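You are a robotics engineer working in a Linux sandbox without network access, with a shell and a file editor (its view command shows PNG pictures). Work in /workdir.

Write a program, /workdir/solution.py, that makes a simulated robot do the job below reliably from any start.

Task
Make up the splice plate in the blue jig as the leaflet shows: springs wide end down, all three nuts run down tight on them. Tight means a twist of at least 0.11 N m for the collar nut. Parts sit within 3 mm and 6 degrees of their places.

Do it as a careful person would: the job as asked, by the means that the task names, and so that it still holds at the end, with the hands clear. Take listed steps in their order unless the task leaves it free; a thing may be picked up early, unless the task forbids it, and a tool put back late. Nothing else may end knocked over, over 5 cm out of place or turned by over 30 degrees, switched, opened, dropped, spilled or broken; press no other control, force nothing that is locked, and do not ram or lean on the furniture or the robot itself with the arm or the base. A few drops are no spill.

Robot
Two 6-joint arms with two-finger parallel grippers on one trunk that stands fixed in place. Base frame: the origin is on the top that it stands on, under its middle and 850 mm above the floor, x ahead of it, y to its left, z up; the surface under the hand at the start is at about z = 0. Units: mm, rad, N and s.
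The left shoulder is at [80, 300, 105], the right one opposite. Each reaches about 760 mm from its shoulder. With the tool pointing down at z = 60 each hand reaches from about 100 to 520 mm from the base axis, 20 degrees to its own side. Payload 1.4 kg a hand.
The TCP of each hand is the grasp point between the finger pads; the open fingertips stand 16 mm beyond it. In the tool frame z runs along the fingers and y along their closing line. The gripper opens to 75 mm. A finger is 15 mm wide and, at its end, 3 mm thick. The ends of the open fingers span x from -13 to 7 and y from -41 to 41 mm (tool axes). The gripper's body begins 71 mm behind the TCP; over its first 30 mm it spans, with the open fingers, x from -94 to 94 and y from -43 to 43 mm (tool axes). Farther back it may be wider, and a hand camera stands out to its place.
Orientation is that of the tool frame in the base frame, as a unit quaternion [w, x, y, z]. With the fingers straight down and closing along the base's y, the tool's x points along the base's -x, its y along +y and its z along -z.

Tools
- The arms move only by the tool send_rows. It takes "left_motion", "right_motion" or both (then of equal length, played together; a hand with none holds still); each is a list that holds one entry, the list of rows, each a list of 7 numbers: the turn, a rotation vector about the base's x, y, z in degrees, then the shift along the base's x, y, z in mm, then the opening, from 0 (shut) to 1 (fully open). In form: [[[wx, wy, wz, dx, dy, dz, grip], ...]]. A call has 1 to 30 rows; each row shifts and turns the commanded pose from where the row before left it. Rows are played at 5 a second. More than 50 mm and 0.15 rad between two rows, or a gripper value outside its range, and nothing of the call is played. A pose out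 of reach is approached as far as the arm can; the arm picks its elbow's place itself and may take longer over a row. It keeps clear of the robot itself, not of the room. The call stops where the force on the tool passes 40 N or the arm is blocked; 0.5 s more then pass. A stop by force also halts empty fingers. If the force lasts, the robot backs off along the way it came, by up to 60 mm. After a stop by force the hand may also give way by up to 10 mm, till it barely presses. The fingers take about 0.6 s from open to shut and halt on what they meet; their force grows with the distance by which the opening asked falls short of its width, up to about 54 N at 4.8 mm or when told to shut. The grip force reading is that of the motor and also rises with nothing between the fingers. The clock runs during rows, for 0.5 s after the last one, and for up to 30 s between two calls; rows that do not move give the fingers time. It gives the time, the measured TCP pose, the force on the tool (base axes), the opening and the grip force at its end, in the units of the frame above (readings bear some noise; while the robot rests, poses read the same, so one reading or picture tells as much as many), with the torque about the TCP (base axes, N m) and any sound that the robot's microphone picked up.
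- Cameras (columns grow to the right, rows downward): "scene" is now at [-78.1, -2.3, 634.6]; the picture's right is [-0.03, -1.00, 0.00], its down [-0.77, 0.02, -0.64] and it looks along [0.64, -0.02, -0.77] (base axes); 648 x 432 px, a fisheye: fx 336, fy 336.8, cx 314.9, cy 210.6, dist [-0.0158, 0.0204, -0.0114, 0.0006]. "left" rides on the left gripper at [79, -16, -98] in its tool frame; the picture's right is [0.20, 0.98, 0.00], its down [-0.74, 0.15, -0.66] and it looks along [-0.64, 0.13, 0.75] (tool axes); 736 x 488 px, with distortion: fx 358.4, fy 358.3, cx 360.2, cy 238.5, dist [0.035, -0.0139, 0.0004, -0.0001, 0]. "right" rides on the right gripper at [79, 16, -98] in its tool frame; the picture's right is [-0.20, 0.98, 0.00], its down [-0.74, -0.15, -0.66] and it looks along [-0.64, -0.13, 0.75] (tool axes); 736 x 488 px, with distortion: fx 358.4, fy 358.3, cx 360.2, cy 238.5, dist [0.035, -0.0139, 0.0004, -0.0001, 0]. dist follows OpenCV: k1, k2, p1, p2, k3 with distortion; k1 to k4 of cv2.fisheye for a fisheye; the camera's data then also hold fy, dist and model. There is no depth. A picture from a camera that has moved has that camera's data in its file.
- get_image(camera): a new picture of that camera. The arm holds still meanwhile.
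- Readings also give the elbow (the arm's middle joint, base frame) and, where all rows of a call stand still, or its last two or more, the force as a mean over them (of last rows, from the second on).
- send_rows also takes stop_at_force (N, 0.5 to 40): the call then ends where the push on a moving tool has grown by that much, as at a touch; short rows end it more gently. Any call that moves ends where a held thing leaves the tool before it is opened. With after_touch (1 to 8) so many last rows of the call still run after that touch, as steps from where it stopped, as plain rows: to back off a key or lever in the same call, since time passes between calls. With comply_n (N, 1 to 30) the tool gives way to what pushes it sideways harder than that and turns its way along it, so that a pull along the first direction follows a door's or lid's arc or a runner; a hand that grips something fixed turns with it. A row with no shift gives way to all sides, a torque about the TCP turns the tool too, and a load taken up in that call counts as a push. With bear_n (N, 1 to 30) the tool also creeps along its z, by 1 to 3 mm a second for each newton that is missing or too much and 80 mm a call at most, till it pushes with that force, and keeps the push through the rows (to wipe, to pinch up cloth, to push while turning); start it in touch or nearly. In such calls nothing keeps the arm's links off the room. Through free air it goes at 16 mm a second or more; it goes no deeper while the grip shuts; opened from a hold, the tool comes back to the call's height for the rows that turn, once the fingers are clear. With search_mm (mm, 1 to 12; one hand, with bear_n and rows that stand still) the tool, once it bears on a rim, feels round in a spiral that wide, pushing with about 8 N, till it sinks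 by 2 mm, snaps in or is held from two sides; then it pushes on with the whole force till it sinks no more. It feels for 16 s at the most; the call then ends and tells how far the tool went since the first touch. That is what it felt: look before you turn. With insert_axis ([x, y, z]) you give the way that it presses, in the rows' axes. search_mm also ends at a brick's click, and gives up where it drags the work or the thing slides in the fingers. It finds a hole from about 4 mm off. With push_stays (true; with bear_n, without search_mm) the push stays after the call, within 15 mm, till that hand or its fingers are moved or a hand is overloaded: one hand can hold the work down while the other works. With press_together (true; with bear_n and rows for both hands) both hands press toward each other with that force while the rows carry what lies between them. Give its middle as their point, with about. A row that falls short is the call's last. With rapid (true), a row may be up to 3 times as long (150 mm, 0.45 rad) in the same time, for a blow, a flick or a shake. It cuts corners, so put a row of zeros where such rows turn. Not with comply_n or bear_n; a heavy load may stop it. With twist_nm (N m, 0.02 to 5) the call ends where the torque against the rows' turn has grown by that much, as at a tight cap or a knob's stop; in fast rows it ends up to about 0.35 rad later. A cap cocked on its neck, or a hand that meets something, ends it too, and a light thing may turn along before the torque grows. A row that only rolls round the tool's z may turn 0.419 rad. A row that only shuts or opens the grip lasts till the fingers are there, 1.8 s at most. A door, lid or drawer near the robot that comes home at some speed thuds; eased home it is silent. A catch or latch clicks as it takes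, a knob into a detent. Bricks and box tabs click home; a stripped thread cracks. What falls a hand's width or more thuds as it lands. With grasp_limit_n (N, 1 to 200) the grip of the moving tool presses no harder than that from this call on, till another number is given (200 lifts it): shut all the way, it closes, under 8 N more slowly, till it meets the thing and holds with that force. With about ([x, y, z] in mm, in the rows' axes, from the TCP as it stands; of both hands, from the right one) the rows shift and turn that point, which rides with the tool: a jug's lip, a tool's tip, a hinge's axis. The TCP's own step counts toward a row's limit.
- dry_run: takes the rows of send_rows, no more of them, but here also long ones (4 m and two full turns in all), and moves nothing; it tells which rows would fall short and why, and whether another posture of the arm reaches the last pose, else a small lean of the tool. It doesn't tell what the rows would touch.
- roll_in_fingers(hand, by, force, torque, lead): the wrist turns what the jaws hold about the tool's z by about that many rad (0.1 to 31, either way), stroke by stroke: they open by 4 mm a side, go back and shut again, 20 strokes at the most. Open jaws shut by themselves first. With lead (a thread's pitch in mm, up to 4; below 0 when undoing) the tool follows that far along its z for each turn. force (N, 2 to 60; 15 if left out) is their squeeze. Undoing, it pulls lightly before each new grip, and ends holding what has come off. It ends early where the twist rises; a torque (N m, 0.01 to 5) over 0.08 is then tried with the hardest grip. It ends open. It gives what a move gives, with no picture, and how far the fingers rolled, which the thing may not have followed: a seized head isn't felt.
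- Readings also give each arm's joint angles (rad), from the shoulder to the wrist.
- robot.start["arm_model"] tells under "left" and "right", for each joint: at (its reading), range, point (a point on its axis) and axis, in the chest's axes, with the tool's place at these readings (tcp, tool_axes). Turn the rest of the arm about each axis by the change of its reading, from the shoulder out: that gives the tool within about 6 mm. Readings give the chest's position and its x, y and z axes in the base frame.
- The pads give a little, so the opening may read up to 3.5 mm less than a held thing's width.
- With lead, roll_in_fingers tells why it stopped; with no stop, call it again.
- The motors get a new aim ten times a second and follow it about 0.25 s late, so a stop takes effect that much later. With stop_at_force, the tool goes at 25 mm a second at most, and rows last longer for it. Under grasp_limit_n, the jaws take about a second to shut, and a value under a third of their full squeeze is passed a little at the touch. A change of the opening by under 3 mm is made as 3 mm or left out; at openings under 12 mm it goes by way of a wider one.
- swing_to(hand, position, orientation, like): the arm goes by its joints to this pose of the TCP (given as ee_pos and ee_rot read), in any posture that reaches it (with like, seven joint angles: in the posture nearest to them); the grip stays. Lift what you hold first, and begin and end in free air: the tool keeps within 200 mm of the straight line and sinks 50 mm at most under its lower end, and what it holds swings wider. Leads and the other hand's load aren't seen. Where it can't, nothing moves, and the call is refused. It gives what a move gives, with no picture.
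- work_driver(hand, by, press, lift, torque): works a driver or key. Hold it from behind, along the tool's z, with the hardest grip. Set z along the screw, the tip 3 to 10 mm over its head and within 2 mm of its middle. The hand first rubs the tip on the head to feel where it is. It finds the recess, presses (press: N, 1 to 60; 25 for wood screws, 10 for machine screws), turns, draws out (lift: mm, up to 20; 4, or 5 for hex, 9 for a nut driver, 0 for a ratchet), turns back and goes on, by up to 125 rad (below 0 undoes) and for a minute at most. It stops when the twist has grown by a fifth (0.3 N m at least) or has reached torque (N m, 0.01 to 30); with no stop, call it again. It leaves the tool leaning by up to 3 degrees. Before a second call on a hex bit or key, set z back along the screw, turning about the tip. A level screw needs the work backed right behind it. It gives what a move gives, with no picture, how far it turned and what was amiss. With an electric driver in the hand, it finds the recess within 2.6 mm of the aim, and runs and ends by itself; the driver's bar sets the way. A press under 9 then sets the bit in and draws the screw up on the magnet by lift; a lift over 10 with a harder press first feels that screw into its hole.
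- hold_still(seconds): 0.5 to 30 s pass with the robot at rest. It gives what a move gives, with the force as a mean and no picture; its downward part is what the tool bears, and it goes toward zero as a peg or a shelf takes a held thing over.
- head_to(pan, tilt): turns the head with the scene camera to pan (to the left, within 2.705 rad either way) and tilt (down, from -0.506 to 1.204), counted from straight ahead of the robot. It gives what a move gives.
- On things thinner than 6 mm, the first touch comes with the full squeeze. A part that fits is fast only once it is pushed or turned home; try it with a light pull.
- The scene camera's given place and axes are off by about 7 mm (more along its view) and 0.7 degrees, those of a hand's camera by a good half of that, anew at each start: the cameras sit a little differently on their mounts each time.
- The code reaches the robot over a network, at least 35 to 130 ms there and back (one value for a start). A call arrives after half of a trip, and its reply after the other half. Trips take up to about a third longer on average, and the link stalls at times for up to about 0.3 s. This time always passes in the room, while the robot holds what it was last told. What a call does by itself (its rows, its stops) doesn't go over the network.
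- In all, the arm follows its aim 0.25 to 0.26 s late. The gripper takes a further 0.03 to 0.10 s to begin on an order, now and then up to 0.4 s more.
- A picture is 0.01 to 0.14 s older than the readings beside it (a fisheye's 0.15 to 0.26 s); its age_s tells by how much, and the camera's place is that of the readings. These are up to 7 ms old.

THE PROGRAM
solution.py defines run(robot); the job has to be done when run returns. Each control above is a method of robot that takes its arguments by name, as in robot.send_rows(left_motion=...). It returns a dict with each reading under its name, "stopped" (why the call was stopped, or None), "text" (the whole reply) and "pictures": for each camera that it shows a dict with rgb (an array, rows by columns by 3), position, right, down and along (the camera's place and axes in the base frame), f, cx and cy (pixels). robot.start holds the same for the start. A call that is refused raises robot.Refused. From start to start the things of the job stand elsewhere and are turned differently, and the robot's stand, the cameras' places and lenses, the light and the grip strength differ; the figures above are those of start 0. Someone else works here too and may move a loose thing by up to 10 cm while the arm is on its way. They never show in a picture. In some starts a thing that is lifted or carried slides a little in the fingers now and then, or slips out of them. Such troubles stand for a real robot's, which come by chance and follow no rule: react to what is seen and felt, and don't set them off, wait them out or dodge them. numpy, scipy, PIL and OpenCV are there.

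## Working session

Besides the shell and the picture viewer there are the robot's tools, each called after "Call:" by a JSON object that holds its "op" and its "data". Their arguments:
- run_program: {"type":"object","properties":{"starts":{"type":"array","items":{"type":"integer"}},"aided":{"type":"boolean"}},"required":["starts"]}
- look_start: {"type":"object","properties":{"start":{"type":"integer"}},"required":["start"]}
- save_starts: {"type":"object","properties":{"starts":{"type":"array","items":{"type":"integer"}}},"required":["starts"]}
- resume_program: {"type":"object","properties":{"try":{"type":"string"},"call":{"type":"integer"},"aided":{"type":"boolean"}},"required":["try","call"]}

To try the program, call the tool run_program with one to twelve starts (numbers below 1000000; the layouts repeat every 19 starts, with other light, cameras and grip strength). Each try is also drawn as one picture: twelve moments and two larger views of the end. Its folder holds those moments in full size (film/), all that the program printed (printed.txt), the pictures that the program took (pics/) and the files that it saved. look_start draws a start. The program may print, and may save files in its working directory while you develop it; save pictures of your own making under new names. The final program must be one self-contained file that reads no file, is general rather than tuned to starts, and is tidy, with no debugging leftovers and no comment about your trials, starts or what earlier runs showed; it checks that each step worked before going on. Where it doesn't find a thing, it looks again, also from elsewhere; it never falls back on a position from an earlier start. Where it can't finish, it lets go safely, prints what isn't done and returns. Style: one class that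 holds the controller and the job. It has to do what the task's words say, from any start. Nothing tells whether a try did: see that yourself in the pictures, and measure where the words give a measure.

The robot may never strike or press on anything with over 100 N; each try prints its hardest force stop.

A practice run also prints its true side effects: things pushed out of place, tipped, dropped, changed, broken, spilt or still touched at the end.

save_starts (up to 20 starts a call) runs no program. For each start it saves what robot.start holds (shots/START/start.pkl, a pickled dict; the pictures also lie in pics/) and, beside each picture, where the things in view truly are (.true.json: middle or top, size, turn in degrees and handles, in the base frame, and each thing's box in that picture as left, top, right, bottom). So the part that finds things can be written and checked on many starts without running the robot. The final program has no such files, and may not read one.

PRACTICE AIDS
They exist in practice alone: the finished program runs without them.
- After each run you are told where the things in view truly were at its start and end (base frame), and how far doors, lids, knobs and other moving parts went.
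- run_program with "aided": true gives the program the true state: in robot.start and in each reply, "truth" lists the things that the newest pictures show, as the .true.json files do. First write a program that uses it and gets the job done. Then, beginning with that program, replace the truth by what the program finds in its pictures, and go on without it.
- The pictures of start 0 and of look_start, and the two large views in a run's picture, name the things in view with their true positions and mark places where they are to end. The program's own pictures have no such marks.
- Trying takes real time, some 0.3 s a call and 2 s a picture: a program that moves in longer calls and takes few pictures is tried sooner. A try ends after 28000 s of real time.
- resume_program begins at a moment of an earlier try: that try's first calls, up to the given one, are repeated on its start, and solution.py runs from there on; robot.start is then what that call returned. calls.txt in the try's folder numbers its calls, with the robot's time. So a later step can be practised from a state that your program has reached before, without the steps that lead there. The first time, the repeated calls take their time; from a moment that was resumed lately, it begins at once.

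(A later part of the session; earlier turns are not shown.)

```bash
cd /workdir; cat src/0* src/10* src/20* src/25* 2>/dev/null
```

```text
"""Make up the splice plate in the blue jig: bolts, plate, washers, springs, nuts.

Everything is planned in the jig's frame: the origin lies on the bench under the middle pocket,
x points to the leaflet, y along the jig and z up. Lengths are in mm, angles in degrees unless
they are joint angles, and poses are 4 x 4 matrices. The arms' readings are several mm and degrees
off, so a joint-space correction is learned from the hand cameras' views of the jig and the board,
and every part is measured by fitting its outline to a close picture before it is gripped or set in.
"""
from functools import lru_cache
from itertools import product
from types import SimpleNamespace

import cv2
import numpy as np
from scipy.spatial.transform import Rotation

EX, EY, EZ = np.eye(3)


# ------------------------------------------------------------------------------------- geometry

def turn(axis, degrees):
    """The rotation matrix for a turn about a unit axis."""
    return Rotation.from_rotvec(np.multiply(axis, degrees), degrees=True).as_matrix()


def pose_of(position=(0, 0, 0), rotation=np.eye(3)):
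    pose = np.eye(4)
    pose[:3, :3], pose[:3, 3] = rotation, position
    return pose


def inverse(pose):
    return pose_of(-pose[:3, 3] @ pose[:3, :3], pose[:3, :3].T)


def apply(pose, points):
    return np.asarray(points, float) @ pose[:3, :3].T + pose[:3, 3]


def shifted(pose, shift):
    return pose_of(pose[:3, 3] + shift, pose[:3, :3])


def nudged(pose, step):
    """The pose after a step: a shift and a rotation vector about the pose's own origin."""
    return pose_of(pose[:3, 3] + step[:3], turn(step[3:], 1) @ pose[:3, :3])


def step_between(start, end):
    rotation = Rotation.from_matrix(end[:3, :3] @ start[:3, :3].T)
    return np.r_[end[:3, 3] - start[:3, 3], rotation.as_rotvec(degrees=True)]


def unit(vectors):
    return vectors / np.maximum(np.linalg.norm(vectors, axis=-1, keepdims=True), 1e-9)


def lean_of(pose):
    """How far the pose's z axis is from straight up."""
    return np.degrees(np.arccos(np.clip(pose[2, 2], -1, 1)))


def bearing(vector):
    return np.degrees(np.arctan2(vector[1], vector[0]))


def wrapped(degrees, period=360):
    return (degrees + period / 2) % period - period / 2


def gap(first, second):
    """The level distance between two poses."""
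    return np.linalg.norm(first[:2, 3] - second[:2, 3])


# --------------------------------------------------------------------------------------- shapes
# An edge list has a row for each point on an edge: its place and the edge's direction there.
# A solid is a function that tells how far points lie outside a body (below zero inside it).

def polyline(corners, spacing, closed=False):
    corners = np.array(corners, float)
    rows = []
    for start, end in zip(corners, np.roll(corners, -1, 0) if closed else corners[1:]):
        count = max(1, round(np.linalg.norm(end - start) / spacing))
        along = (np.arange(count)[:, None] + 0.5) / count
        rows.append(np.c_[start + along * (end - start), np.tile(unit(end - start), (count, 1))])
    return np.vstack(rows)


def rectangle(x, y, half_x, half_y, z, spacing):
    """A level rectangle, anticlockwise seen from above."""
    return polyline([(x + i * half_x, y + j * half_y, z) for i, j in ((-1, -1), (1, -1), (1, 1), (-1, 1))],
                    spacing, closed=True)


def circle(radius, z, count):
    angle = np.arange(count) * 2 * np.pi / count
    cos, sin, zero = np.cos(angle), np.sin(angle), np.zeros(count)
    return np.c_[radius * cos, radius * sin, zero + z, -sin, cos, zero]


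def flanks(radius, bottom, top, eye, spacing=2.0):
    """The two lines that bound an upright cylinder as seen from the eye."""
    angles = np.arctan2(eye[1], eye[0]) + np.array([-1, 1]) * np.arccos(min(1, radius / (np.hypot(*eye[:2]) + 1e-6)))
    return np.vstack([polyline([(radius * np.cos(angle), radius * np.sin(angle), z) for z in (bottom, top)], spacing)
                      for angle in angles])


def placed(pose, edges):
    return np.c_[apply(pose, edges[:, :3]), edges[:, 3:] @ pose[:3, :3].T]


def box(points, half_x, half_y, bottom, top, x=0.0, y=0.0):
    return np.maximum(np.maximum(np.abs(points[..., 0] - x) - half_x, np.abs(points[..., 1] - y) - half_y),
                      np.maximum(bottom - points[..., 2], points[..., 2] - top))


def tube(points, outer, inner, bottom, top):
    radius = np.hypot(points[..., 0], points[..., 1])
    return np.maximum(np.maximum(radius - outer, inner - radius),
                      np.maximum(bottom - points[..., 2], points[..., 2] - top))


def unhidden(edges, eye, solid, depth):
    """The edges whose line of sight to the eye does not pass through a solid within depth."""
    path = edges[:, None, :3] + np.geomspace(0.8, depth, 22)[:, None] * unit(eye - edges[:, :3])[:, None]
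    return edges[solid(path).min(1) > -0.25]


# The fixtures.

BOARD_TOP, JIG_TOP, FRAME_TOP, POCKET_FLOOR, PITCH = 12.0, 27.8, 36.0, 26.0, 100.0
BOARD_X, BOARD_Y = (-100.0, 290.0), 425.0
POCKETS = (PITCH, 0.0, -PITCH)
BLOCKS, BLOCK_TOP = (-255.0, -320.0, -385.0), 21.0
PLATE_REST, BATTEN_TOP = 293.0, 24.0
LEAFLET_FOOT, LEAFLET_BACK, LEAFLET_SIDE, LEAFLET_TOP, LEAFLET_SLOPE = 96.0, 290.0, 210.0, 277.0, 0.506


def leaflet_solid(points):
    x, y, z = np.moveaxis(points, -1, 0)
    front = (LEAFLET_FOOT + LEAFLET_SLOPE * (z - BOARD_TOP) - x) / np.hypot(1, LEAFLET_SLOPE)
    return np.maximum(np.maximum(np.abs(y) - LEAFLET_SIDE, z - LEAFLET_TOP), np.maximum(x - LEAFLET_BACK, front))


def jig_solid(points):
    frames = [np.maximum(box(points, 20, 30, 0, FRAME_TOP, y=y), -box(points, 7, 18, POCKET_FLOOR, 99, y=y))
              for y in POCKETS]
    return np.min([box(points, 35.4, 135, 0, POCKET_FLOOR + 1), *frames], 0)


def board_solid(points):
    return np.minimum(points[..., 2], box(points, np.ptp(BOARD_X) / 2, BOARD_Y, -99, BOARD_TOP, np.mean(BOARD_X)))


def about_board(points):
    """The space over and round the board in which loose parts are looked for."""
    return box(points, np.ptp(BOARD_X) / 2 + 60, BOARD_Y + 90, -999, 999, np.mean(BOARD_X) - 20)


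def rests_solid(points):
    """The wooden blocks and battens that the washers and the plate lie on."""
    return np.min([box(points, 24, 10, 0, BLOCK_TOP, y=y) for y in BLOCKS]
                  + [box(points, 34, 6, 0, BATTEN_TOP, y=PLATE_REST + y) for y in (-60, 60)], 0)


def board_edges():
    edges = rectangle(np.mean(BOARD_X), 0, np.ptp(BOARD_X) / 2, BOARD_Y, BOARD_TOP, 7)
    return edges[(edges[:, 0] < BOARD_X[1] - 1) | (np.abs(edges[:, 1]) > LEAFLET_SIDE + 40)]


def blue_edges(eye):
    """The borders of the jig's blue as seen from the eye, with the blue to their left."""
    rim = rectangle(0, 0, 35.7, 135, JIG_TOP, 5)
    rim[(np.cross(rim[:, 3:], EZ) * (eye - rim[:, :3])).sum(1) > 0, 2] = BOARD_TOP
    frames = np.vstack([rectangle(0, y, 20.2, 30, FRAME_TOP, 4) for y in POCKETS])
    frames[:, 3:] *= -1
    return np.vstack([rim, frames])


def jig_edges():
    return np.vstack([rectangle(0, 0, 35.4, 135, JIG_TOP, 5), rectangle(0, 0, 36, 135, BOARD_TOP, 6)]
                     + [rectangle(0, y, *size) for y in POCKETS
                        for size in ((20.2, 30, FRAME_TOP, 3), (7.95, 18.9, FRAME_TOP, 3), (20, 30, JIG_TOP, 6))])


# The hand, in the tool frame.

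FINGER_Z = np.array([-60.0, -48.0, -30.0, -11.0, 0.0, 15.0, 16.0])
FINGER_OUTER = np.array([24.0, 23.5, 16.1, 8.1, 5.95, 3.3, 3.1])
FINGER_INNER = 3.9 * (16 - FINGER_Z) / 68 - 0.4
FINGER_FAR = np.array([-70.0, -62.0, -46.5, -29.9, -20.3, -4.1, -3.0])
FINGER_NEAR, FINGER_TIP, FULL_OPENING = 7.0, 16.0, 75.0


def finger_edges(opening):
    """The edges of both fingers that their own camera sees."""
    edges = []
    for side in (-1, 1):
        inner, outer = side * (opening / 2 + FINGER_INNER), side * (opening / 2 + FINGER_OUTER)
        near = np.full(len(FINGER_Z), FINGER_NEAR)
        edges += [polyline(np.c_[near, outer, FINGER_Z][1:6], 2.5),
                  polyline(np.c_[near, inner, FINGER_Z][[1, 5]], 3),
                  polyline(np.c_[FINGER_FAR, inner, FINGER_Z][[3, 4, 6]], 2.5),
                  polyline([(FINGER_FAR[-1], inner[-1], FINGER_TIP), (FINGER_NEAR - 2, inner[-1], FINGER_TIP)], 1.5),
                  polyline([(FINGER_NEAR, inner[-1], FINGER_TIP), (FINGER_NEAR, outer[-1], FINGER_TIP)], 1.5)]
    return np.vstack(edges)


def finger_corners(opening, side):
    """One finger's four long edges, each as a row of points."""
    return np.array([np.c_[x, side * (opening / 2 + y), FINGER_Z]
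                     for x in (np.full(len(FINGER_Z), FINGER_NEAR), FINGER_FAR) for y in (FINGER_INNER, FINGER_OUTER)])


def finger_solid(points, opening):
    x, y, z = np.moveaxis(points, -1, 0)
    far, inner, outer = (np.interp(z, FINGER_Z, line) for line in (FINGER_FAR, FINGER_INNER, FINGER_OUTER))
    side = np.abs(y) - opening / 2
    return np.max([z - FINGER_TIP, x - FINGER_NEAR, far - x, inner - side, side - outer], 0)


@lru_cache(None)
def hand_points(opening):
    """Points on the fingers, the gripper's body and its camera, to keep them off things."""
    def block(*ranges):
        return np.stack(np.meshgrid(*[np.linspace(*limits) for limits in ranges]), -1).reshape(-1, 3)

    fingers = []
    for z in (16, 9, 0, -11, -22, -34, -46, -60):
        far, inner, outer = (np.interp(z, FINGER_Z, line) for line in (FINGER_FAR, FINGER_INNER, FINGER_OUTER))
        across = block((far, FINGER_NEAR, 2 + int((FINGER_NEAR - far) / 13)), (inner, outer, 2), (z, z, 1))
        fingers += [(across + [0, opening / 2, 0]) * [1, side, 1] for side in (-1, 1)]
    return np.vstack(fingers + [block((-94, 10, 7), (-43, 43, 6), (-100, -62, 2)),
                                block((45, 96, 4), (-38, 38, 5), (-125, -73, 2)),
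                                block((-78, -8, 2), (-35, 35, 2), (-200, -135, 3))])


# The parts. Each has its origin in the middle of its underside and its z axis upward when it is set in.

def bolt_solid(points):
    return np.minimum(box(points, 16, 5.8, 0, 9.5), tube(points, np.minimum(5.8, 56 - points[..., 2]), -9, 0, 52))


def bolt_edges(eye):
    arc = np.radians(np.linspace(180, 90, 5))
    half = np.vstack([np.c_[6 * np.cos(arc) - 11, 6 * np.sin(arc)], (17, 6)])
    edges = [polyline(np.c_[np.vstack([half, -half]), np.full(12, z)], 2, closed=True) for z in (0, 9.5)]
    edges += [polyline([(*corner, 0), (*corner, 9.5)], 2) for corner in (half[-1], -half[-1])]
    return np.vstack(edges + [flanks(5.9, 13, 50, eye), circle(5.9, 49.9, 16), circle(4.6, 52, 16)])


def plate_solid(points):
    holes = np.min([box(points, 9.2, 6.55, -9, 15, x) for x in POCKETS], 0)
    return np.maximum(box(points, 125, 24, 0, 6), -holes)


def plate_edges(_eye):
    return np.vstack([rectangle(0, 0, 125, 24, z, 4) for z in (0, 6)]
                     + [rectangle(x, 0, 9.2, 6.55, z, 2) for x in POCKETS for z in (0, 6)])


def washer_solid(points):
    return tube(points, 17.9, 8.2, 0, 2.6)


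def washer_edges(_eye):
    return np.vstack([circle(17.9, 0, 44), circle(17.9, 3, 44), circle(8.2, 0, 28), circle(8.2, 2.4, 28)])


def spring_solid(points):
    return tube(points, 16 - 0.18 * points[..., 2], 13.6 - 0.18 * points[..., 2], 0, 22)


def spring_edges(eye):
    """Those borders of the coil's wire that stand out against the background."""
    turns = np.linspace(0, 4.78, 330)
    radius, z = np.interp(turns, [0, 4.78], [15.05, 10.6]), np.interp(turns, [0.72, 4.06], [1.1, 21.2])
    wire = np.c_[radius * np.cos(2 * np.pi * turns), radius * np.sin(2 * np.pi * turns), z]
    rays, along = unit(wire - eye), unit(wire[2::2] - wire[:-2:2])
    aside = unit(np.cross(along, rays[1:-1:2]))
    points, along, aside = np.tile(wire[1:-1:2], (2, 1)), np.tile(along, (2, 1)), np.vstack([aside, -aside])
    nearest = np.minimum((unit(points + 1.8 * aside - eye) @ rays.T).max(1), 1)
    free = np.sqrt(2 - 2 * nearest) * np.linalg.norm(points - eye, axis=1) > 1.6
    return np.c_[points + aside, along][free]


def nut_solid(points):
    z = points[..., 2]
    flats = np.abs(points[..., :2] @ [[0, 0.866, 0.866], [1, 0.5, -0.5]]).max(-1) - 9
    bore = np.interp(z, [0, 1, 11.7, 13], [6.2, 5, 5, 6.2])
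    return np.minimum(tube(points, np.interp(z, [1, 4.2], [13, 9]), bore, 0, 4.2),
                      np.maximum(flats, tube(points, 22 - np.maximum(z, 11.6), bore, 0, 13)))


def nut_edges(_eye):
    rim = circle(1, 0, 12)[:, :2] * np.tile([10.4, 9.0], 6)[:, None]
    edges = [polyline(np.c_[rim, np.tile(z, 6)], 2, closed=True) for z in ((3.6, 4.2), (11.6, 12.75))]
    edges += [polyline([(*corner, 3.6), (*corner, 11.6)], 2.5) for corner in rim[::2]]
    return np.vstack(edges + [circle(13, 0, 36), circle(13, 1.1, 36), circle(5.05, 11.7, 20), circle(5.05, 1.3, 20)])


def attitudes(*families):
    """The ways a part may lie, from (tilt, step between the tilt's directions, turns about its own axis)."""
    return [[turn(EZ, direction) @ turn(EX, tilt) @ turn(EZ, own) for direction in range(0, 360, step) for own in turns]
            for tilt, step, turns in families]


BOLT = SimpleNamespace(
    name='bolt', solid=bolt_solid, edges=bolt_edges, radius=18, height=52,
    attitudes=attitudes((0, 360, range(0, 180, 12)), (90, 12, [0]), (72, 20, [0]), (108, 20, [0])))
PLATE = SimpleNamespace(
    name='plate', solid=plate_solid, edges=plate_edges, radius=127, height=6,
    attitudes=attitudes((0, 360, range(70, 111, 2))))
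WASHER = SimpleNamespace(
    name='washer', solid=washer_solid, edges=washer_edges, radius=18, height=3,
    attitudes=attitudes((0, 360, [0]), (22, 40, [0])))
SPRING = SimpleNamespace(
    name='spring', solid=spring_solid, edges=spring_edges, radius=16, height=22,
    attitudes=attitudes((0, 45, [0]), (30, 30, [0, 120, 240]), (102, 20, [0, 180]), (180, 60, [0])))
NUT = SimpleNamespace(
    name='nut', solid=nut_solid, edges=nut_edges, radius=13, height=13,
    attitudes=attitudes((0, 360, [0, 15, 30, 45]), (37, 30, [0, 30]), (180, 360, [0, 20, 40]), (110, 15, [0]), (145, 40, [0])))


def middle(kind, pose):
    return apply(pose, EZ * kind.height / 2)


def lowest(kind, pose):
    """The height of a part's lowest point."""
    return apply(pose, kind.edges(EX * 999)[:, :3])[:, 2].min()
```

```bash
cd /workdir; cat src/30* src/35* src/40*
```

```text
# --------------------------------------------------------------------------------------- vision

EDGE_WEIGHT = 0.5


def make_view(picture, pose):
    """A picture with its camera's pose and the maps that outlines are matched against."""
    rgb = np.asarray(picture['rgb'], np.float32)
    log = np.log(cv2.GaussianBlur(rgb, (0, 0), 0.7) + 25)
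    gx, gy = cv2.Sobel(log, -1, 1, 0, scale=1 / 8), cv2.Sobel(log, -1, 0, 1, scale=1 / 8)
    energy = (gx * gx + gy * gy).sum(2)
    floor = max(0.02, 3 * np.sqrt(np.median(energy)))
    grain = np.dstack([(gx * gx - gy * gy).sum(2), 2 * (gx * gy).sum(2)]) / (energy + floor ** 2)[..., None]
    return SimpleNamespace(
        pose=pose, log=log, floor=floor, grain=grain, soft_grain=cv2.GaussianBlur(grain, (0, 0), 1.0),
        focal=np.array([picture['f'], picture.get('fy', picture['f'])]),
        centre=np.array([picture['cx'], picture['cy']]),
        dist=np.array(picture.get('dist', np.zeros(5)), float),
        fisheye=picture.get('model') == 'fisheye', clear=np.ones(log.shape[:2], np.uint8))


def camera_pose(picture):
    axes = np.array([picture['right'], picture['down'], picture['along']], float).T
    return pose_of(picture['position'], Rotation.from_matrix(axes).as_matrix())


def project(view, points):
    """The pixels of points; those far outside the field of view land outside the picture."""
    local = apply(inverse(view.pose), points)
    x, y = (local[..., i] / np.maximum(local[..., 2], 1.0) for i in (0, 1))
    r2 = x * x + y * y
    if view.fisheye:
        radius = np.sqrt(r2) + 1e-9
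        angle = np.arctan(radius)
        gain = angle * np.polyval(np.r_[view.dist[3::-1], 1], angle ** 2) / radius
        return np.stack([x * gain, y * gain], -1) * view.focal + view.centre
    k1, k2, p1, p2, k3 = view.dist
    x, y, r2 = np.clip(x, -5, 5), np.clip(y, -5, 5), np.minimum(r2, 2.5)
    gain = 1 + r2 * (k1 + r2 * (k2 + r2 * k3))
    return np.stack([x * gain + 2 * p1 * x * y + p2 * (r2 + 2 * x * x),
                     y * gain + p1 * (r2 + 2 * y * y) + 2 * p2 * x * y], -1) * view.focal + view.centre


def back_project(view, pixel, height):
    """The point at this height that a hand camera sees at a pixel."""
    matrix = np.array([[view.focal[0], 0, view.centre[0]], [0, view.focal[1], view.centre[1]], EZ])
    ideal = cv2.undistortPoints(np.array([[pixel]], float), matrix, view.dist).ravel()
    ray = view.pose[:3, :3] @ np.r_[ideal, 1]
    return view.pose[:3, 3] + ray * (height - view.pose[2, 3]) / min(ray[2], -1e-3)


def sample(image, pixels):
    """The image's values at a two-dimensional array of pixels; zero outside the image."""
    return cv2.remap(image, pixels.astype(np.float32), None, cv2.INTER_LINEAR)


def in_sight(view, pixels):
    column, row = np.round(pixels).astype(int).T
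    height, width = view.clear.shape
    inside = (column > 3) & (column < width - 4) & (row > 3) & (row < height - 4)
    inside[inside] = view.clear[row[inside], column[inside]] > 0
    return inside


def blueness(view):
    return np.clip((view.log[..., 2] - np.maximum(view.log[..., 0], view.log[..., 1]) - 0.08) / 0.25, 0, 1)


def greenness(view):
    red, green, blue = np.moveaxis(view.log, -1, 0)
    return np.clip(np.minimum(green - red - 0.05, green - blue + 0.03) / 0.12, 0, 1)


def trace(view, edges):
    """The edge points in sight, with their pixels and the edges' normals in the picture."""
    pixels = project(view, edges[:, :3])
    seen = in_sight(view, pixels)
    edges, pixels = edges[seen], pixels[seen]
    along = unit(project(view, edges[:, :3] + 0.5 * edges[:, 3:]) - pixels)
    return edges, pixels, np.c_[-along[:, 1], along[:, 0]]


def grain_match(grain, pixels, normals):
    """For each row of pixels, how well the picture's edges run across the normals (-1 to 1)."""
    values = sample(grain, pixels)
    return values[..., 0] * (normals[:, 0] ** 2 - normals[:, 1] ** 2) + values[..., 1] * 2 * normals.prod(1)


def support(view, edges):
    """The mean match of the edges in sight with the picture, and the share that is in sight."""
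    shown, pixels, normals = trace(view, edges)
    if len(shown) < 8:
        return 0.0, 0.0
    return grain_match(view.grain, pixels[None], normals).mean(), len(shown) / len(edges)


def find_edges(view, edges, reach, shade=None):
    """Seeks the picture's edge across each edge point, within reach pixels.

    With a shade map the edge must be a step of that map, down toward the right of its direction.
    Returns the points, the distances to the edges found and their gradients by the points' places.
    """
    edges, pixels, normals = trace(view, edges)
    if len(edges) == 0:
        return np.zeros((0, 3)), np.zeros(0), np.zeros((0, 3))
    points = edges[:, :3]
    gradient = np.stack([((project(view, points + 0.2 * axis) - pixels) * normals).sum(1) / 0.2
                         for axis in np.eye(3)], -1)
    offsets = np.arange(-reach - 1.0, reach + 1.1, 0.5 if reach < 6 else 1.0)
    across = pixels[:, None] + offsets[:, None] * normals[:, None]
    image = view.log if shade is None else shade[..., None]
    ahead, aside = 0.8 * normals[:, None], normals[:, None, ::-1] * [1.1, -1.1]
    rise = sum(sample(image, across + k * aside + ahead) - sample(image, across + k * aside - ahead)
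               for k in (-1, 0, 1)) / 4.8
    if shade is None:
        strength, least = np.linalg.norm(rise, axis=2), view.floor
    else:
        strength, least = -np.sign((np.cross(edges[:, 3:], EZ) * gradient).sum(1))[:, None] * rise, 0.08
    before, peak, after = strength[:, :-2], strength[:, 1:-1], strength[:, 2:]
    merit = (np.minimum(peak, 3 * least) * ((peak > before) & (peak >= after) & (peak > least))
             * np.exp(-0.5 * (offsets[1:-1] / (0.7 * reach)) ** 2))
    rows = np.flatnonzero(merit.max(1) > 0)
    best = merit[rows].argmax(1)
    a, b, c = before[rows, best], peak[rows, best], after[rows, best]
    distance = offsets[best + 1] + 0.5 * (offsets[1] - offsets[0]) * (a - c) / (a - 2 * b + c)
    return points[rows], distance, gradient[rows]


def solve_step(found, origin, stiffness, offset, scale):
    """The robust step about origin that brings points onto their edges, and its information.

    The prior has this stiffness (inverse covariance) and lies at minus offset.
    """
    points, distance, gradient = (np.concatenate(column) for column in zip(*found))
    jacobian = np.c_[gradient, np.radians(np.cross(points - origin, gradient))]
    step = np.zeros(6)
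    for _ in range(5):
        weight = EDGE_WEIGHT / max(scale, 1) ** 2 / (1 + ((distance - jacobian @ step) / scale) ** 2) ** 2
        information = jacobian.T * weight @ jacobian
        step = np.linalg.solve(information + stiffness, jacobian.T * weight @ distance - stiffness @ offset)
    return step, information


def fit_pose(views, edges_of, pose, prior, stiffness, reaches=(4, 3, 2, 2)):
    """Refines a pose so that edges_of(view, pose) lies on the pictures' edges."""
    for reach in reaches:
        found = [find_edges(view, edges_of(view, pose), reach) for view in views]
        step, _ = solve_step(found, pose[:3, 3], stiffness, step_between(prior, pose), reach / 2.5)
        pose = nudged(pose, step)
    return pose


def spread(*sigmas, axes=np.eye(3)):
    """The stiffness of a prior with these standard deviations of shift and turn along the axes."""
    frame = np.kron(np.eye(2), axes)
    return frame @ np.diag(1 / np.square(sigmas)) @ frame.T


def best_shifts(view, edges, shifts, grain, count=1):
    """The shifts of a set of edges that match the picture best, each with its match."""
    shown, pixels, normals = trace(view, edges)
    if len(shown) < max(8, 0.3 * len(edges)):
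        return []
    middle = shown[:, :3].mean(0)
    flow = np.stack([project(view, shown[:, :3] + axis) - pixels for axis in np.eye(3)])
    far = project(view, middle + shifts) - project(view, middle)
    near = shifts @ (project(view, middle + np.eye(3)) - project(view, middle))
    moved = pixels + np.tensordot(shifts, flow, 1) + (far - near)[:, None]
    match = grain_match(grain, moved, normals).mean(1)
    best = []
    for _ in range(count):
        index = match.argmax()
        best.append((match[index], shifts[index]))
        match[np.linalg.norm(shifts - shifts[index], axis=1) < 3] = -1
    return best


def shift_grid(radius, step, axes=(EX, EY)):
    line = np.arange(-radius, radius + 1e-6, step) if radius else np.zeros(1)
    grid = np.stack(np.meshgrid(*[line] * len(axes)), -1).reshape(-1, len(axes))
    return grid[np.linalg.norm(grid, axis=1) <= radius + step / 2] @ np.array(axes)


def part_edges(view, kind, pose, screen=None):
    """The edges of a part at this pose that the view's camera can see."""
    eye = apply(inverse(pose), view.pose[:3, 3])
    edges = kind.edges(eye)
    if kind is not SPRING:
        edges = unhidden(edges, eye, kind.solid, 45)
    edges = placed(pose, edges)
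    return edges if screen is None else unhidden(edges, view.pose[:3, 3], screen, 70)


def jig_in(view):
    """The jig's frame as a picture from afar shows it, and how well that matches (1 at best)."""
    cell = 3.0
    xs, ys = np.arange(0, 800, cell), np.arange(-900, 900, cell)
    pixels = project(view, np.stack(np.meshgrid(xs, ys, [JIG_TOP - 4], indexing='ij'), -1)[:, :, 0])
    blue, green = sample(blueness(view), pixels), sample(greenness(view), pixels)
    line = np.arange(-55, 56) * cell
    patch = np.stack(np.meshgrid(line, line, [FRAME_TOP / 2], indexing='ij'), -1)[:, :, 0]
    best = (0.0, np.eye(4))
    for yaw in range(-45, 46, 3):
        local = patch @ turn(EZ, yaw)
        outside = box(local, 36, 135, -99, 99)
        frames = np.min([box(local, 20, 30, -99, 99, y=y) for y in POCKETS], 0) < 0
        body, ring = (outside < 0) & ~frames, (outside > 3) & (outside < 18)
        match = (cv2.filter2D(blue, -1, body / body.sum() - ring / ring.sum() - 0.5 * frames / frames.sum())
                 * np.sqrt(np.clip(cv2.filter2D(green, -1, ring / ring.sum()), 0, 1)))
        row, column = np.unravel_index(match.argmax(), match.shape)
        if match[row, column] > best[0]:
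            best = (match[row, column], pose_of((xs[row], ys[column], 0), turn(EZ, yaw)))
    return best


def busy_spots(view):
    """Points on or about the board where the picture has edges in all directions, as round a part."""
    grain = view.grain * view.clear[..., None]
    busy = (cv2.GaussianBlur(np.linalg.norm(grain, axis=2), (0, 0), 9)
            - np.linalg.norm(cv2.GaussianBlur(grain, (0, 0), 9), axis=2))
    rows, columns = np.nonzero((busy > 0.1) & (busy == cv2.dilate(busy, np.ones((25, 25)))))
    spots = [back_project(view, pixel, 20.0) for pixel in zip(columns, rows)]
    eye = view.pose[:3, 3]
    return [spot for spot in spots if np.linalg.norm(spot - eye) < 400 and about_board(spot) < 0
            and leaflet_solid(np.linspace(spot, eye, 20)).min() > 0]


def resting(view, kind, rotation, spot, ground):
    """The pose of a part that lies on the ground, with its middle where the camera sees the spot."""
    pose = pose_of((0, 0, 0), rotation)
    pose[2, 3] = ground - lowest(kind, pose)
    centre, ray = middle(kind, pose), spot - view.pose[:3, 3]
    return shifted(pose, spot + ray * (centre[2] - spot[2]) / ray[2] - centre)


def refined(view, kind, pose, sigmas, screen=None, axes=np.eye(3)):
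    """A part fitted to the picture from a near pose, with how well it matches (1 at best)."""
    centre = pose_of(EZ * kind.height / 2)

    def edges_of(_view, centred):
        return part_edges(view, kind, centred @ inverse(centre), screen)

    pose = fit_pose([view], edges_of, pose @ centre, pose @ centre, spread(*sigmas, axes=axes))
    match, share = support(view, edges_of(view, pose))
    return SimpleNamespace(kind=kind, pose=pose @ inverse(centre), match=match, share=share)


def matches(view, kind, poses, shifts, screen=None):
    """Each pose at the one of these shifts that suits the picture best, the best first."""
    found = [(match, shifted(pose, shift)) for pose in poses
             for match, shift in best_shifts(view, part_edges(view, kind, pose, screen), shifts, view.soft_grain)]
    return [pose for _, pose in sorted(found, key=lambda item: -item[0])]


def recognise(view, spot, kinds, grounds, reach=22):
    """The part of one of these kinds that lies at a spot in the picture, in whatever way."""
    best = SimpleNamespace(kind=None, match=0.0)
    for family in range(max(len(kind.attitudes) for kind in kinds)):
        for kind in kinds:
            if family >= len(kind.attitudes) or best.match > 0.8:
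                continue
            poses = [resting(view, kind, rotation, spot, grounds[0]) for rotation in kind.attitudes[family]]
            for rough in matches(view, kind, poses, shift_grid(reach, 1.5))[:2]:
                for ground in grounds:
                    pose = resting(view, kind, rough[:3, :3], middle(kind, rough), ground)
                    tilt = 0.5 if lean_of(pose) % 180 == 0 else 8
                    thing = refined(view, kind, pose, (3, 3, tilt / 4 + 0.7, tilt, tilt, 15))
                    thing.match *= min(1.0, thing.share + 0.25) * (0.95 if family else 1)
                    best = max(best, thing, key=lambda found: found.match)
    return best


# ------------------------------------------------------------------------------------------ arm
# Joint angles: azimuth, shoulder, elbow bend, wrist pitch, wrist yaw, roll.

SHOULDER_OUT, SHOULDER_UP, UPPER_ARM, FOREARM, WRIST_LINK = 20.0, 105.0, 264.05, 252.2, 74.0
ELBOW_KINK = np.radians(13.77)
WRIST_IN_TOOL = np.array([-43.0, 0.0, -167.0])
JOINT_LOW = np.radians([-140, -85, 14, -86, -86, -116])
JOINT_HIGH = np.radians([140, 115, 158, 86.5, 86, 116])
DOWN = np.diag([-1.0, 1.0, -1.0])
STILL = np.zeros(6)
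TUCKED = np.radians([-19, 95, 78, 0])
TRAVEL_HEIGHT = 100.0


def arm_points(base, joints):
    """The elbow, the wrist's pitch joint and the wrist's centre."""
    azimuth, shoulder, bend, pitch = joints[:4]
    slopes = shoulder + np.array([0, bend, bend + ELBOW_KINK + pitch])
    lengths = np.array([UPPER_ARM, FOREARM, WRIST_LINK])
    out = SHOULDER_OUT + np.cumsum(lengths * np.sin(slopes))
    return np.c_[base[0] + out * np.cos(azimuth), base[1] + out * np.sin(azimuth),
                 SHOULDER_UP + np.cumsum(lengths * np.cos(slopes))]


def spin(axis, angle):
    cos, sin, (i, j) = np.cos(angle), np.sin(angle), ((axis + 1) % 3, (axis + 2) % 3)
    matrix = np.eye(3)
    matrix[i, i], matrix[i, j], matrix[j, i], matrix[j, j] = cos, -sin, sin, cos
    return matrix


def tool_pose(base, joints):
    rotation = (spin(2, joints[0]) @ spin(1, joints[1:4].sum() + ELBOW_KINK)
                @ spin(0, joints[4]) @ spin(2, joints[5]))
    return pose_of(arm_points(base, joints)[2] - rotation @ WRIST_IN_TOOL, rotation)


def joints_for(base, pose):
    """The joint angles for a tool pose; beyond reach the elbow comes out straight."""
    wrist = apply(pose, WRIST_IN_TOOL) - [base[0], base[1], SHOULDER_UP]
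    azimuth = np.arctan2(wrist[1], wrist[0])
    local = spin(2, -azimuth) @ pose[:3, :3]
    slope = np.arctan2(local[0, 2], local[2, 2]) % (2 * np.pi)
    out = np.hypot(*wrist[:2]) - SHOULDER_OUT - WRIST_LINK * np.sin(slope)
    up = wrist[2] - WRIST_LINK * np.cos(slope)
    bend = np.arccos(np.clip((out ** 2 + up ** 2 - UPPER_ARM ** 2 - FOREARM ** 2) / (2 * UPPER_ARM * FOREARM), -1, 1))
    shoulder = np.arctan2(out, up) - np.arctan2(FOREARM * np.sin(bend), UPPER_ARM + FOREARM * np.cos(bend))
    return np.array([azimuth, shoulder, bend, slope - shoulder - bend - ELBOW_KINK,
                     np.arcsin(np.clip(-local[1, 2], -1, 1)), np.arctan2(local[1, 0], local[1, 1])])


def pointing(yaw, lean=0.0, sway=0.0):
    """The tool's rotation: fingers down, leaning away from the camera and swayed along their closing line."""
    return spin(2, np.radians(yaw)) @ DOWN @ spin(1, -np.radians(lean)) @ spin(0, np.radians(sway))


def joint_errors(joints, errors):
    """How far the true joint angles are from those read: six offsets, and four joints' sag."""
    slopes = np.cumsum(joints[1:4]) + [0, 0, ELBOW_KINK]
    lever = np.sin(slopes)
    sag = [0, lever[0] + 0.7 * lever[1] - 1, lever[1] - 1 + 0.4 * lever[2], lever[2], np.sin(joints[4]), 0]
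    return np.radians(errors[:6] + np.r_[0, errors[6:10], 0] * sag)


ERROR_SIGMAS = np.r_[1.2, 2.0, 2.5, 2.5, 2.0, 3.0, 0.8, 0.8, 0.8, 0.8, 1.5, 1.5, 1.5]
```

```bash
cd /workdir; cat src/50* src/55* src/60*
```

```text
# ------------------------------------------------------------------------------------------ job

class SpliceJob:
    """Drives both arms through the leaflet's steps, checking each with the hand cameras."""

    def __init__(self, robot):
        self.robot = robot
        self.reading = robot.start
        self.stand = np.eye(4)
        self.state = np.zeros(3 + 2 * len(ERROR_SIGMAS))
        self.covariance = np.diag(np.r_[12.0, 12.0, 2.0, ERROR_SIGMAS, ERROR_SIGMAS] ** 2)
        self.arms = []
        for index, side in enumerate(('left', 'right')):
            first = 3 + index * len(ERROR_SIGMAS)
            arm = SimpleNamespace(side=side, base=np.array(robot.start['arm_model'][side]['point'][0][:2]),
                                  errors=slice(first, first + len(ERROR_SIGMAS)), trim=np.eye(4), grip=1.0,
                                  calibrated=False, held=None, parked=False)
            arm.mount = inverse(self.read_pose(arm)) @ camera_pose(robot.start['pictures'][side])
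            self.arms.append(arm)
        self.loose, self.fitted = [], []

    # ------------------------------------------------------------------ readings and calibration

    def read_pose(self, arm):
        w, x, y, z = self.reading[f'{arm.side}_ee_rot']
        return pose_of(self.reading[f'{arm.side}_ee_pos'], Rotation.from_quat([x, y, z, w]).as_matrix())

    def opening(self, arm):
        return self.reading[f'{arm.side}_width']

    def footing(self, state):
        """The robot's base frame within the jig's frame."""
        return pose_of((*state[:2], 0), spin(2, np.radians(state[2]))) @ self.stand

    def modelled(self, arm, joints, state):
        errors = state[arm.errors]
        true = tool_pose(arm.base, joints + joint_errors(joints, errors))
        return self.footing(state) @ true @ pose_of(errors[10:])

    def tool(self, arm):
        """Where the tool truly is."""
        return arm.trim @ self.modelled(arm, joints_for(arm.base, self.read_pose(arm)), self.state)

    def joints_at(self, arm, pose):
        """The joint readings at which the tool truly has this pose."""
        errors = self.state[arm.errors]
        true = joints_for(arm.base, inverse(arm.trim @ self.footing(self.state)) @ pose @ pose_of(-errors[10:]))
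        return true - joint_errors(true - joint_errors(true, errors), errors)

    def look(self, arm):
        """Takes a picture with the hand's camera and corrects the arm's model by what is fixed in it."""
        picture = self.robot.get_image(camera=arm.side)['pictures'][arm.side]
        arm.trim = np.eye(4)
        view = make_view(picture, arm.mount)
        self.mask_gripper(view, self.opening(arm))
        view.arm = arm
        self.register(view)
        return view

    @staticmethod
    def mask_gripper(view, opening):
        """Marks what the gripper hides in a view whose pose is still that in the tool frame."""
        rail = [(x, y, z) for x in (10, -95) for y in (-opening / 2 - 26, opening / 2 + 26) for z in (-57, -68)]
        solids = [finger_corners(opening, side)[:, i:i + 2].reshape(-1, 3)
                  for side in (-1, 1) for i in range(len(FINGER_Z) - 1)]
        for corners in solids + [rail]:
            cv2.fillConvexPoly(view.clear, cv2.convexHull(project(view, corners).round().astype(np.int32)), 0)
        view.clear = cv2.erode(view.clear, np.ones((9, 9), np.uint8))

    def calibrate_mount(self, arm, pictures):
        """Finds how the camera sits on the hand from pictures of the open fingers."""
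        edges = finger_edges(self.opening(arm))
        views = [make_view(picture, arm.mount) for picture in pictures]
        grain = cv2.GaussianBlur(np.mean([view.grain for view in views], 0), (0, 0), 1.2)
        right, down, along = arm.mount[:3, :3].T
        _, shift = max((best_shifts(views[0], edges, shift_grid(11, 0.5, (right, down)) + depth * along, grain)[0]
                        for depth in np.arange(-12, 12.1, 3)), key=lambda best: best[0])
        fingers = fit_pose(views, lambda view, pose: placed(pose, edges), pose_of(shift), np.eye(4),
                           spread(5, 5, 5, 0.3, 0.3, 0.3), (4, 3, 2, 2, 2))
        if max(support(view, placed(fingers, edges))[0] for view in views) < 0.4:
            return False
        arm.mount = inverse(fingers) @ arm.mount
        return True

    def register(self, view):
        """Sets the view's pose by the jig and the board in it: one Kalman update of the arm's model."""
        arm = view.arm
        joints = joints_for(arm.base, self.read_pose(arm))
        expected = self.modelled(arm, joints, self.state)
        slopes = np.zeros((6, len(self.state)))
        for index in [0, 1, 2, *range(arm.errors.start, arm.errors.stop)]:
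            changed = self.modelled(arm, joints, self.state + 0.01 * np.eye(len(self.state))[index])
            slopes[:, index] = step_between(expected, changed) / 0.01
        doubt = slopes @ self.covariance @ slopes.T + np.diag(np.square([0.8, 0.8, 0.8, 0.25, 0.25, 0.25]))
        stiffness = np.linalg.inv(doubt)
        view.pose = expected @ arm.mount
        eye, solid = view.pose[:3, 3], self.screen(arm, expected)
        board = unhidden(board_edges(), eye, solid, 300)
        border, fine = unhidden(blue_edges(eye), eye, solid, 60), unhidden(jig_edges(), eye, solid, 60)
        blue, green = blueness(view), greenness(view)
        widest = np.clip(4 * np.sqrt(np.trace(doubt[:3, :3])), 7, 60)
        tool = expected
        for reach in [*np.geomspace(widest, 5, 2 + int(widest / 10)), 3, 2, 2]:
            sets = (((border, blue), (board, green)) if reach > 4 else ((fine, None), (board, None)))
            found = [find_edges(view, edges, reach, shade) for edges, shade in sets]
            found = [(points, distance, -gradient) for points, distance, gradient in found]
            step, information = solve_step(found, tool[:3, 3], stiffness, step_between(expected, tool), reach / 2.5)
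            tool = nudged(tool, step)
            view.pose = tool @ arm.mount
        view.anchored = support(view, fine)
        if arm.calibrated or view.anchored[0] > 0.45:
            gain = self.covariance @ slopes.T
            self.state = self.state + gain @ stiffness @ step_between(expected, tool)
            self.covariance -= gain @ information @ np.linalg.inv(np.eye(6) + doubt @ information) @ gain.T
            arm.trim = tool @ inverse(self.modelled(arm, joints, self.state))
        view.tool = self.tool(arm)
        view.pose = view.tool @ arm.mount
        view.doubt = np.linalg.inv(stiffness + information)
        view.opening = self.opening(arm)

    def screen(self, arm, tool, but=None):
        """The solid of all that is known to hide things from a hand's camera."""
        things = [(thing.kind, thing.pose) for thing in self.fitted if thing is not but]
        if arm.held and arm.held is not but:
            things.append((arm.held.kind, tool @ arm.held.pose))

        def solid(points):
            return np.min([jig_solid(points), leaflet_solid(points) - 4]
                          + [kind.solid(apply(inverse(pose), points)) - 1 for kind, pose in things], 0)
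        return solid

    # ------------------------------------------------------------------------------------ motion

    def play(self, arm, steps, **options):
        """Plays steps of the tool in the base frame; tells whether they all ran."""
        rows = [[*map(float, step[3:]), *map(float, step[:3]), float(arm.grip)] for step in steps]
        for first in range(0, len(rows), 30):
            self.reading = self.robot.send_rows(**{f'{arm.side}_motion': [rows[first:first + 30]]}, **options)
            if self.reading['stopped']:
                return False
        return True

    def step_to(self, arm, pose):
        return step_between(self.read_pose(arm), tool_pose(arm.base, self.joints_at(arm, pose)))

    def glide(self, arm, pose, pace=20.0, rest=0, **options):
        """Moves the tool straight to a pose, by pace mm a row."""
        step = self.step_to(arm, pose)
        count = int(max(np.linalg.norm(step[:3]) / pace, np.linalg.norm(step[3:]) / min(pace / 2, 8))) + 1
        return self.play(arm, [step / count] * count + [STILL] * rest, **options)

    def settle(self, arm, pose, within=0.7, tries=5):
        """Works off what friction and sag leave between the tool and a pose."""
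        for _ in range(tries):
            step = self.step_to(arm, pose)
            miss = max(np.linalg.norm(step[:3] * [1, 1, 0.6]), 1.5 * np.linalg.norm(step[3:]))
            if miss < within:
                break
            if miss > 8:
                self.glide(arm, pose, 8, rest=1)
            else:
                self.play(arm, [step * max(0.55, 1 - 1 / miss), STILL])

    def sweep(self, arm, *poses):
        """Moves through poses with all joints turning evenly."""
        joints, path = joints_for(arm.base, self.read_pose(arm)), []
        for pose in poses:
            goal = self.joints_at(arm, pose)
            path += [tool_pose(arm.base, joints + share * (goal - joints)) for share in np.linspace(0, 1, 61)]
            joints = goal
        steps, last = [], path[0]
        for pose in path:
            step = step_between(last, pose)
            if np.linalg.norm(step[:3]) > 25 or np.linalg.norm(step[3:]) > 4.5 or pose is path[-1]:
                steps.append(step)
                last = pose
        return self.play(arm, steps + [STILL])

    def set_opening(self, arm, width, **options):
        arm.grip = np.clip(width / FULL_OPENING, 0, 1)
        self.play(arm, [STILL] * 3, **options)

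    # ---------------------------------------------------------------------------------- planning

    def room(self, points, but=None):
        """How much room points have to spare from the things about, and from the board or bench."""
        outskirts = np.maximum(-about_board(points), points[..., 2] - 105)
        spare = [leaflet_solid(points) - 7, jig_solid(points) - 0.5, rests_solid(points) - 1, outskirts]
        spare += [tube(apply(inverse(self.footing(self.state)), points) - [*arm.base, 0], 60, -99, 0, 170) for arm in self.arms]
        for thing in self.loose + self.fitted:
            if thing is not but and np.abs(points[..., :2] - thing.pose[:2, 3]).max(-1).min() < thing.kind.radius + 60:
                spare.append(thing.kind.solid(apply(inverse(thing.pose), points)) - (2.5 if thing in self.loose else 0.5))
        return np.min(spare), board_solid(points).min()

    def strain(self, arm, pose):
        """How awkward a pose is for the arm's joints; infinite beyond their limits."""
        joints = self.joints_at(arm, pose)
        slack = np.degrees(np.minimum(joints - JOINT_LOW, JOINT_HIGH - joints))
        if slack.min() < 0:
            return np.inf
        links = apply(self.footing(self.state), arm_points(arm.base, joints))
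        if leaflet_solid(np.vstack([np.linspace(*links[:2], 6), links[2]])).min() < 48:
            return np.inf
        return np.clip(np.array([5, 5, 25, 4, 5, 12]) - slack, 0, None) @ [1, 1, 0.6, 1.5, 1, 0.5]

    def outline(self, arm, opening):
        """Points on the hand and on what it holds, in the tool frame."""
        points = hand_points(round(opening))
        if arm.held:
            points = np.vstack([points, apply(arm.held.pose, arm.held.kind.edges(EX * 99)[::3, :3])])
        return points

    def free_way(self, arm, poses):
        """The least room on the way through these poses when the joints turn evenly."""
        points = self.outline(arm, self.opening(arm))
        joints = [self.joints_at(arm, pose) for pose in poses]
        way = [arm.trim @ self.modelled(arm, angles, self.state) for start, end in zip(joints, joints[1:])
               for angles in np.linspace(start, end, 3 + int(np.abs(end - start).max() / 0.07))[1:-1]]
        cloud = np.array([apply(pose, points) for pose in way])
        return min(self.room(cloud, arm.held))

    def lifted(self, arm, pose):
        """The pose raised till the hand and its load pass over all that stands on the board."""
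        lowest = apply(pose, self.outline(arm, self.opening(arm)))[:, 2].min()
        return shifted(pose, EZ * max(0.0, TRAVEL_HEIGHT - lowest))

    def tucked(self, arm, pose):
        """A pose near the arm's own base, in the same direction and with the same roll."""
        joints = self.joints_at(arm, pose)
        return self.modelled(arm, np.r_[joints[0], TUCKED, joints[5]], self.state)

    def travel(self, arm, goal):
        """Takes the hand to a pose in free air, round the leaflet if need be."""
        def ways_out(pose):
            high = self.lifted(arm, pose)
            back = shifted(high, EX * min(0.0, max(-130.0, 10 - high[0, 3])))
            return [[], [high], [high, back], [high, back, self.tucked(arm, back)], [high, self.tucked(arm, high)]]

        for other in self.arms:
            if other is not arm and not other.parked:
                self.park(other)
        arm.parked = False
        if gap(self.tool(arm), goal) > 80:
            arm.trim = np.eye(4)
        start, best = self.tool(arm), (-np.inf, None)
        routes = sorted((out + back[::-1] for out, back in product(ways_out(start), ways_out(goal))), key=len)
        needed = min(8.0, *(0.7 * min(self.room(apply(pose, self.outline(arm, self.opening(arm))), arm.held))
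                            for pose in (start, goal)))
        for route in routes:
            if all(self.strain(arm, pose) < np.inf for pose in route):
                best = max(best, (self.free_way(arm, [start, *route, goal]), route), key=lambda way: way[0])
                if best[0] >= needed:
                    break
        return self.sweep(arm, *best[1], goal)

    def park(self, arm):
        arm.parked = True
        joints = np.r_[np.sign(arm.base[1]) * 0.7, TUCKED, 0]
        others = [other.parked for other in self.arms]
        for other in self.arms:
            other.parked = True
        self.travel(arm, self.modelled(arm, joints, self.state))
        for other, parked in zip(self.arms, others):
            other.parked = parked

    def vantage(self, arm, point, distance, swing=0.0):
        """The cost and the pose of the best view of a point, turned by about swing from straight on."""
        aim = apply(arm.mount, distance * unit(np.array([0, -0.33, 1])))
        ahead = bearing(point - apply(self.footing(self.state), [*arm.base, 0]))
        best = (np.inf, None)
        for cost, yaw, lean in sorted((abs(yaw - swing) / 10 + abs(lean) / 3, yaw, lean)
                                      for yaw in range(-90, 91, 15) for lean in range(-20, 51, 10)):
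            if cost >= best[0]:
                break
            rotation = pointing(ahead + yaw, lean)
            pose = pose_of(point - rotation @ aim, rotation)
            cost += self.strain(arm, pose)
            sight = np.linspace(point, apply(pose, arm.mount[:3, 3]), 20)
            if cost < best[0] and leaflet_solid(sight).min() > 5:
                points = apply(pose, hand_points(FULL_OPENING))
                if points[:, 2].min() > TRAVEL_HEIGHT - 15 and self.room(points)[0] > 12:
                    best = (cost, pose)
        return best

    # ------------------------------------------------------------------------------ getting ready

    def find_jig(self):
        """Draws both hands back and finds the jig with the head's camera."""
        self.first_pictures = self.robot.start['pictures']
        for arm in self.arms:
            pose = self.read_pose(arm)
            joints = joints_for(arm.base, pose)
            self.glide(arm, shifted(pose, EX * min(0.0, 240 - pose[0, 3])), 30)
            self.sweep(arm, tool_pose(arm.base, np.r_[np.sign(arm.base[1]) * 0.7, TUCKED, joints[5]]))
            arm.parked = True
        best = (0.0, None)
        for pan in (0.2, 0.8, -0.5):
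            self.reading = self.robot.head_to(pan=pan, tilt=0.9)
            self.reading = self.robot.hold_still(seconds=0.5)
            picture = self.robot.get_image(camera='scene')['pictures']['scene']
            best = max(best, jig_in(make_view(picture, camera_pose(picture))), key=lambda found: found[0])
            if best[0] > 0.45:
                break
        self.stand = inverse(best[1])
        return best[0]

    def calibrate(self, arm):
        """Learns how the camera sits on the hand and how far the joints' readings are off."""
        pictures = [self.robot.start['pictures'][arm.side]]
        pictures.append(self.robot.get_image(camera=arm.side)['pictures'][arm.side])
        self.calibrate_mount(arm, pictures)
        near = np.clip(apply(self.footing(self.state), [*arm.base, 0])[1], -80, 80)
        good = 0
        for y, distance, swing in ((near / 2, 270, 0), (near, 230, 55), (near, 230, -55), (0, 240, 0), (near, 300, 25)):
            _, pose = self.vantage(arm, np.array([0, y, JIG_TOP]), distance, swing)
            if pose is not None and good < 3:
                self.travel(arm, pose)
                good += self.look(arm).anchored[0] > 0.45
                arm.calibrated = good > 0
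        return good
```

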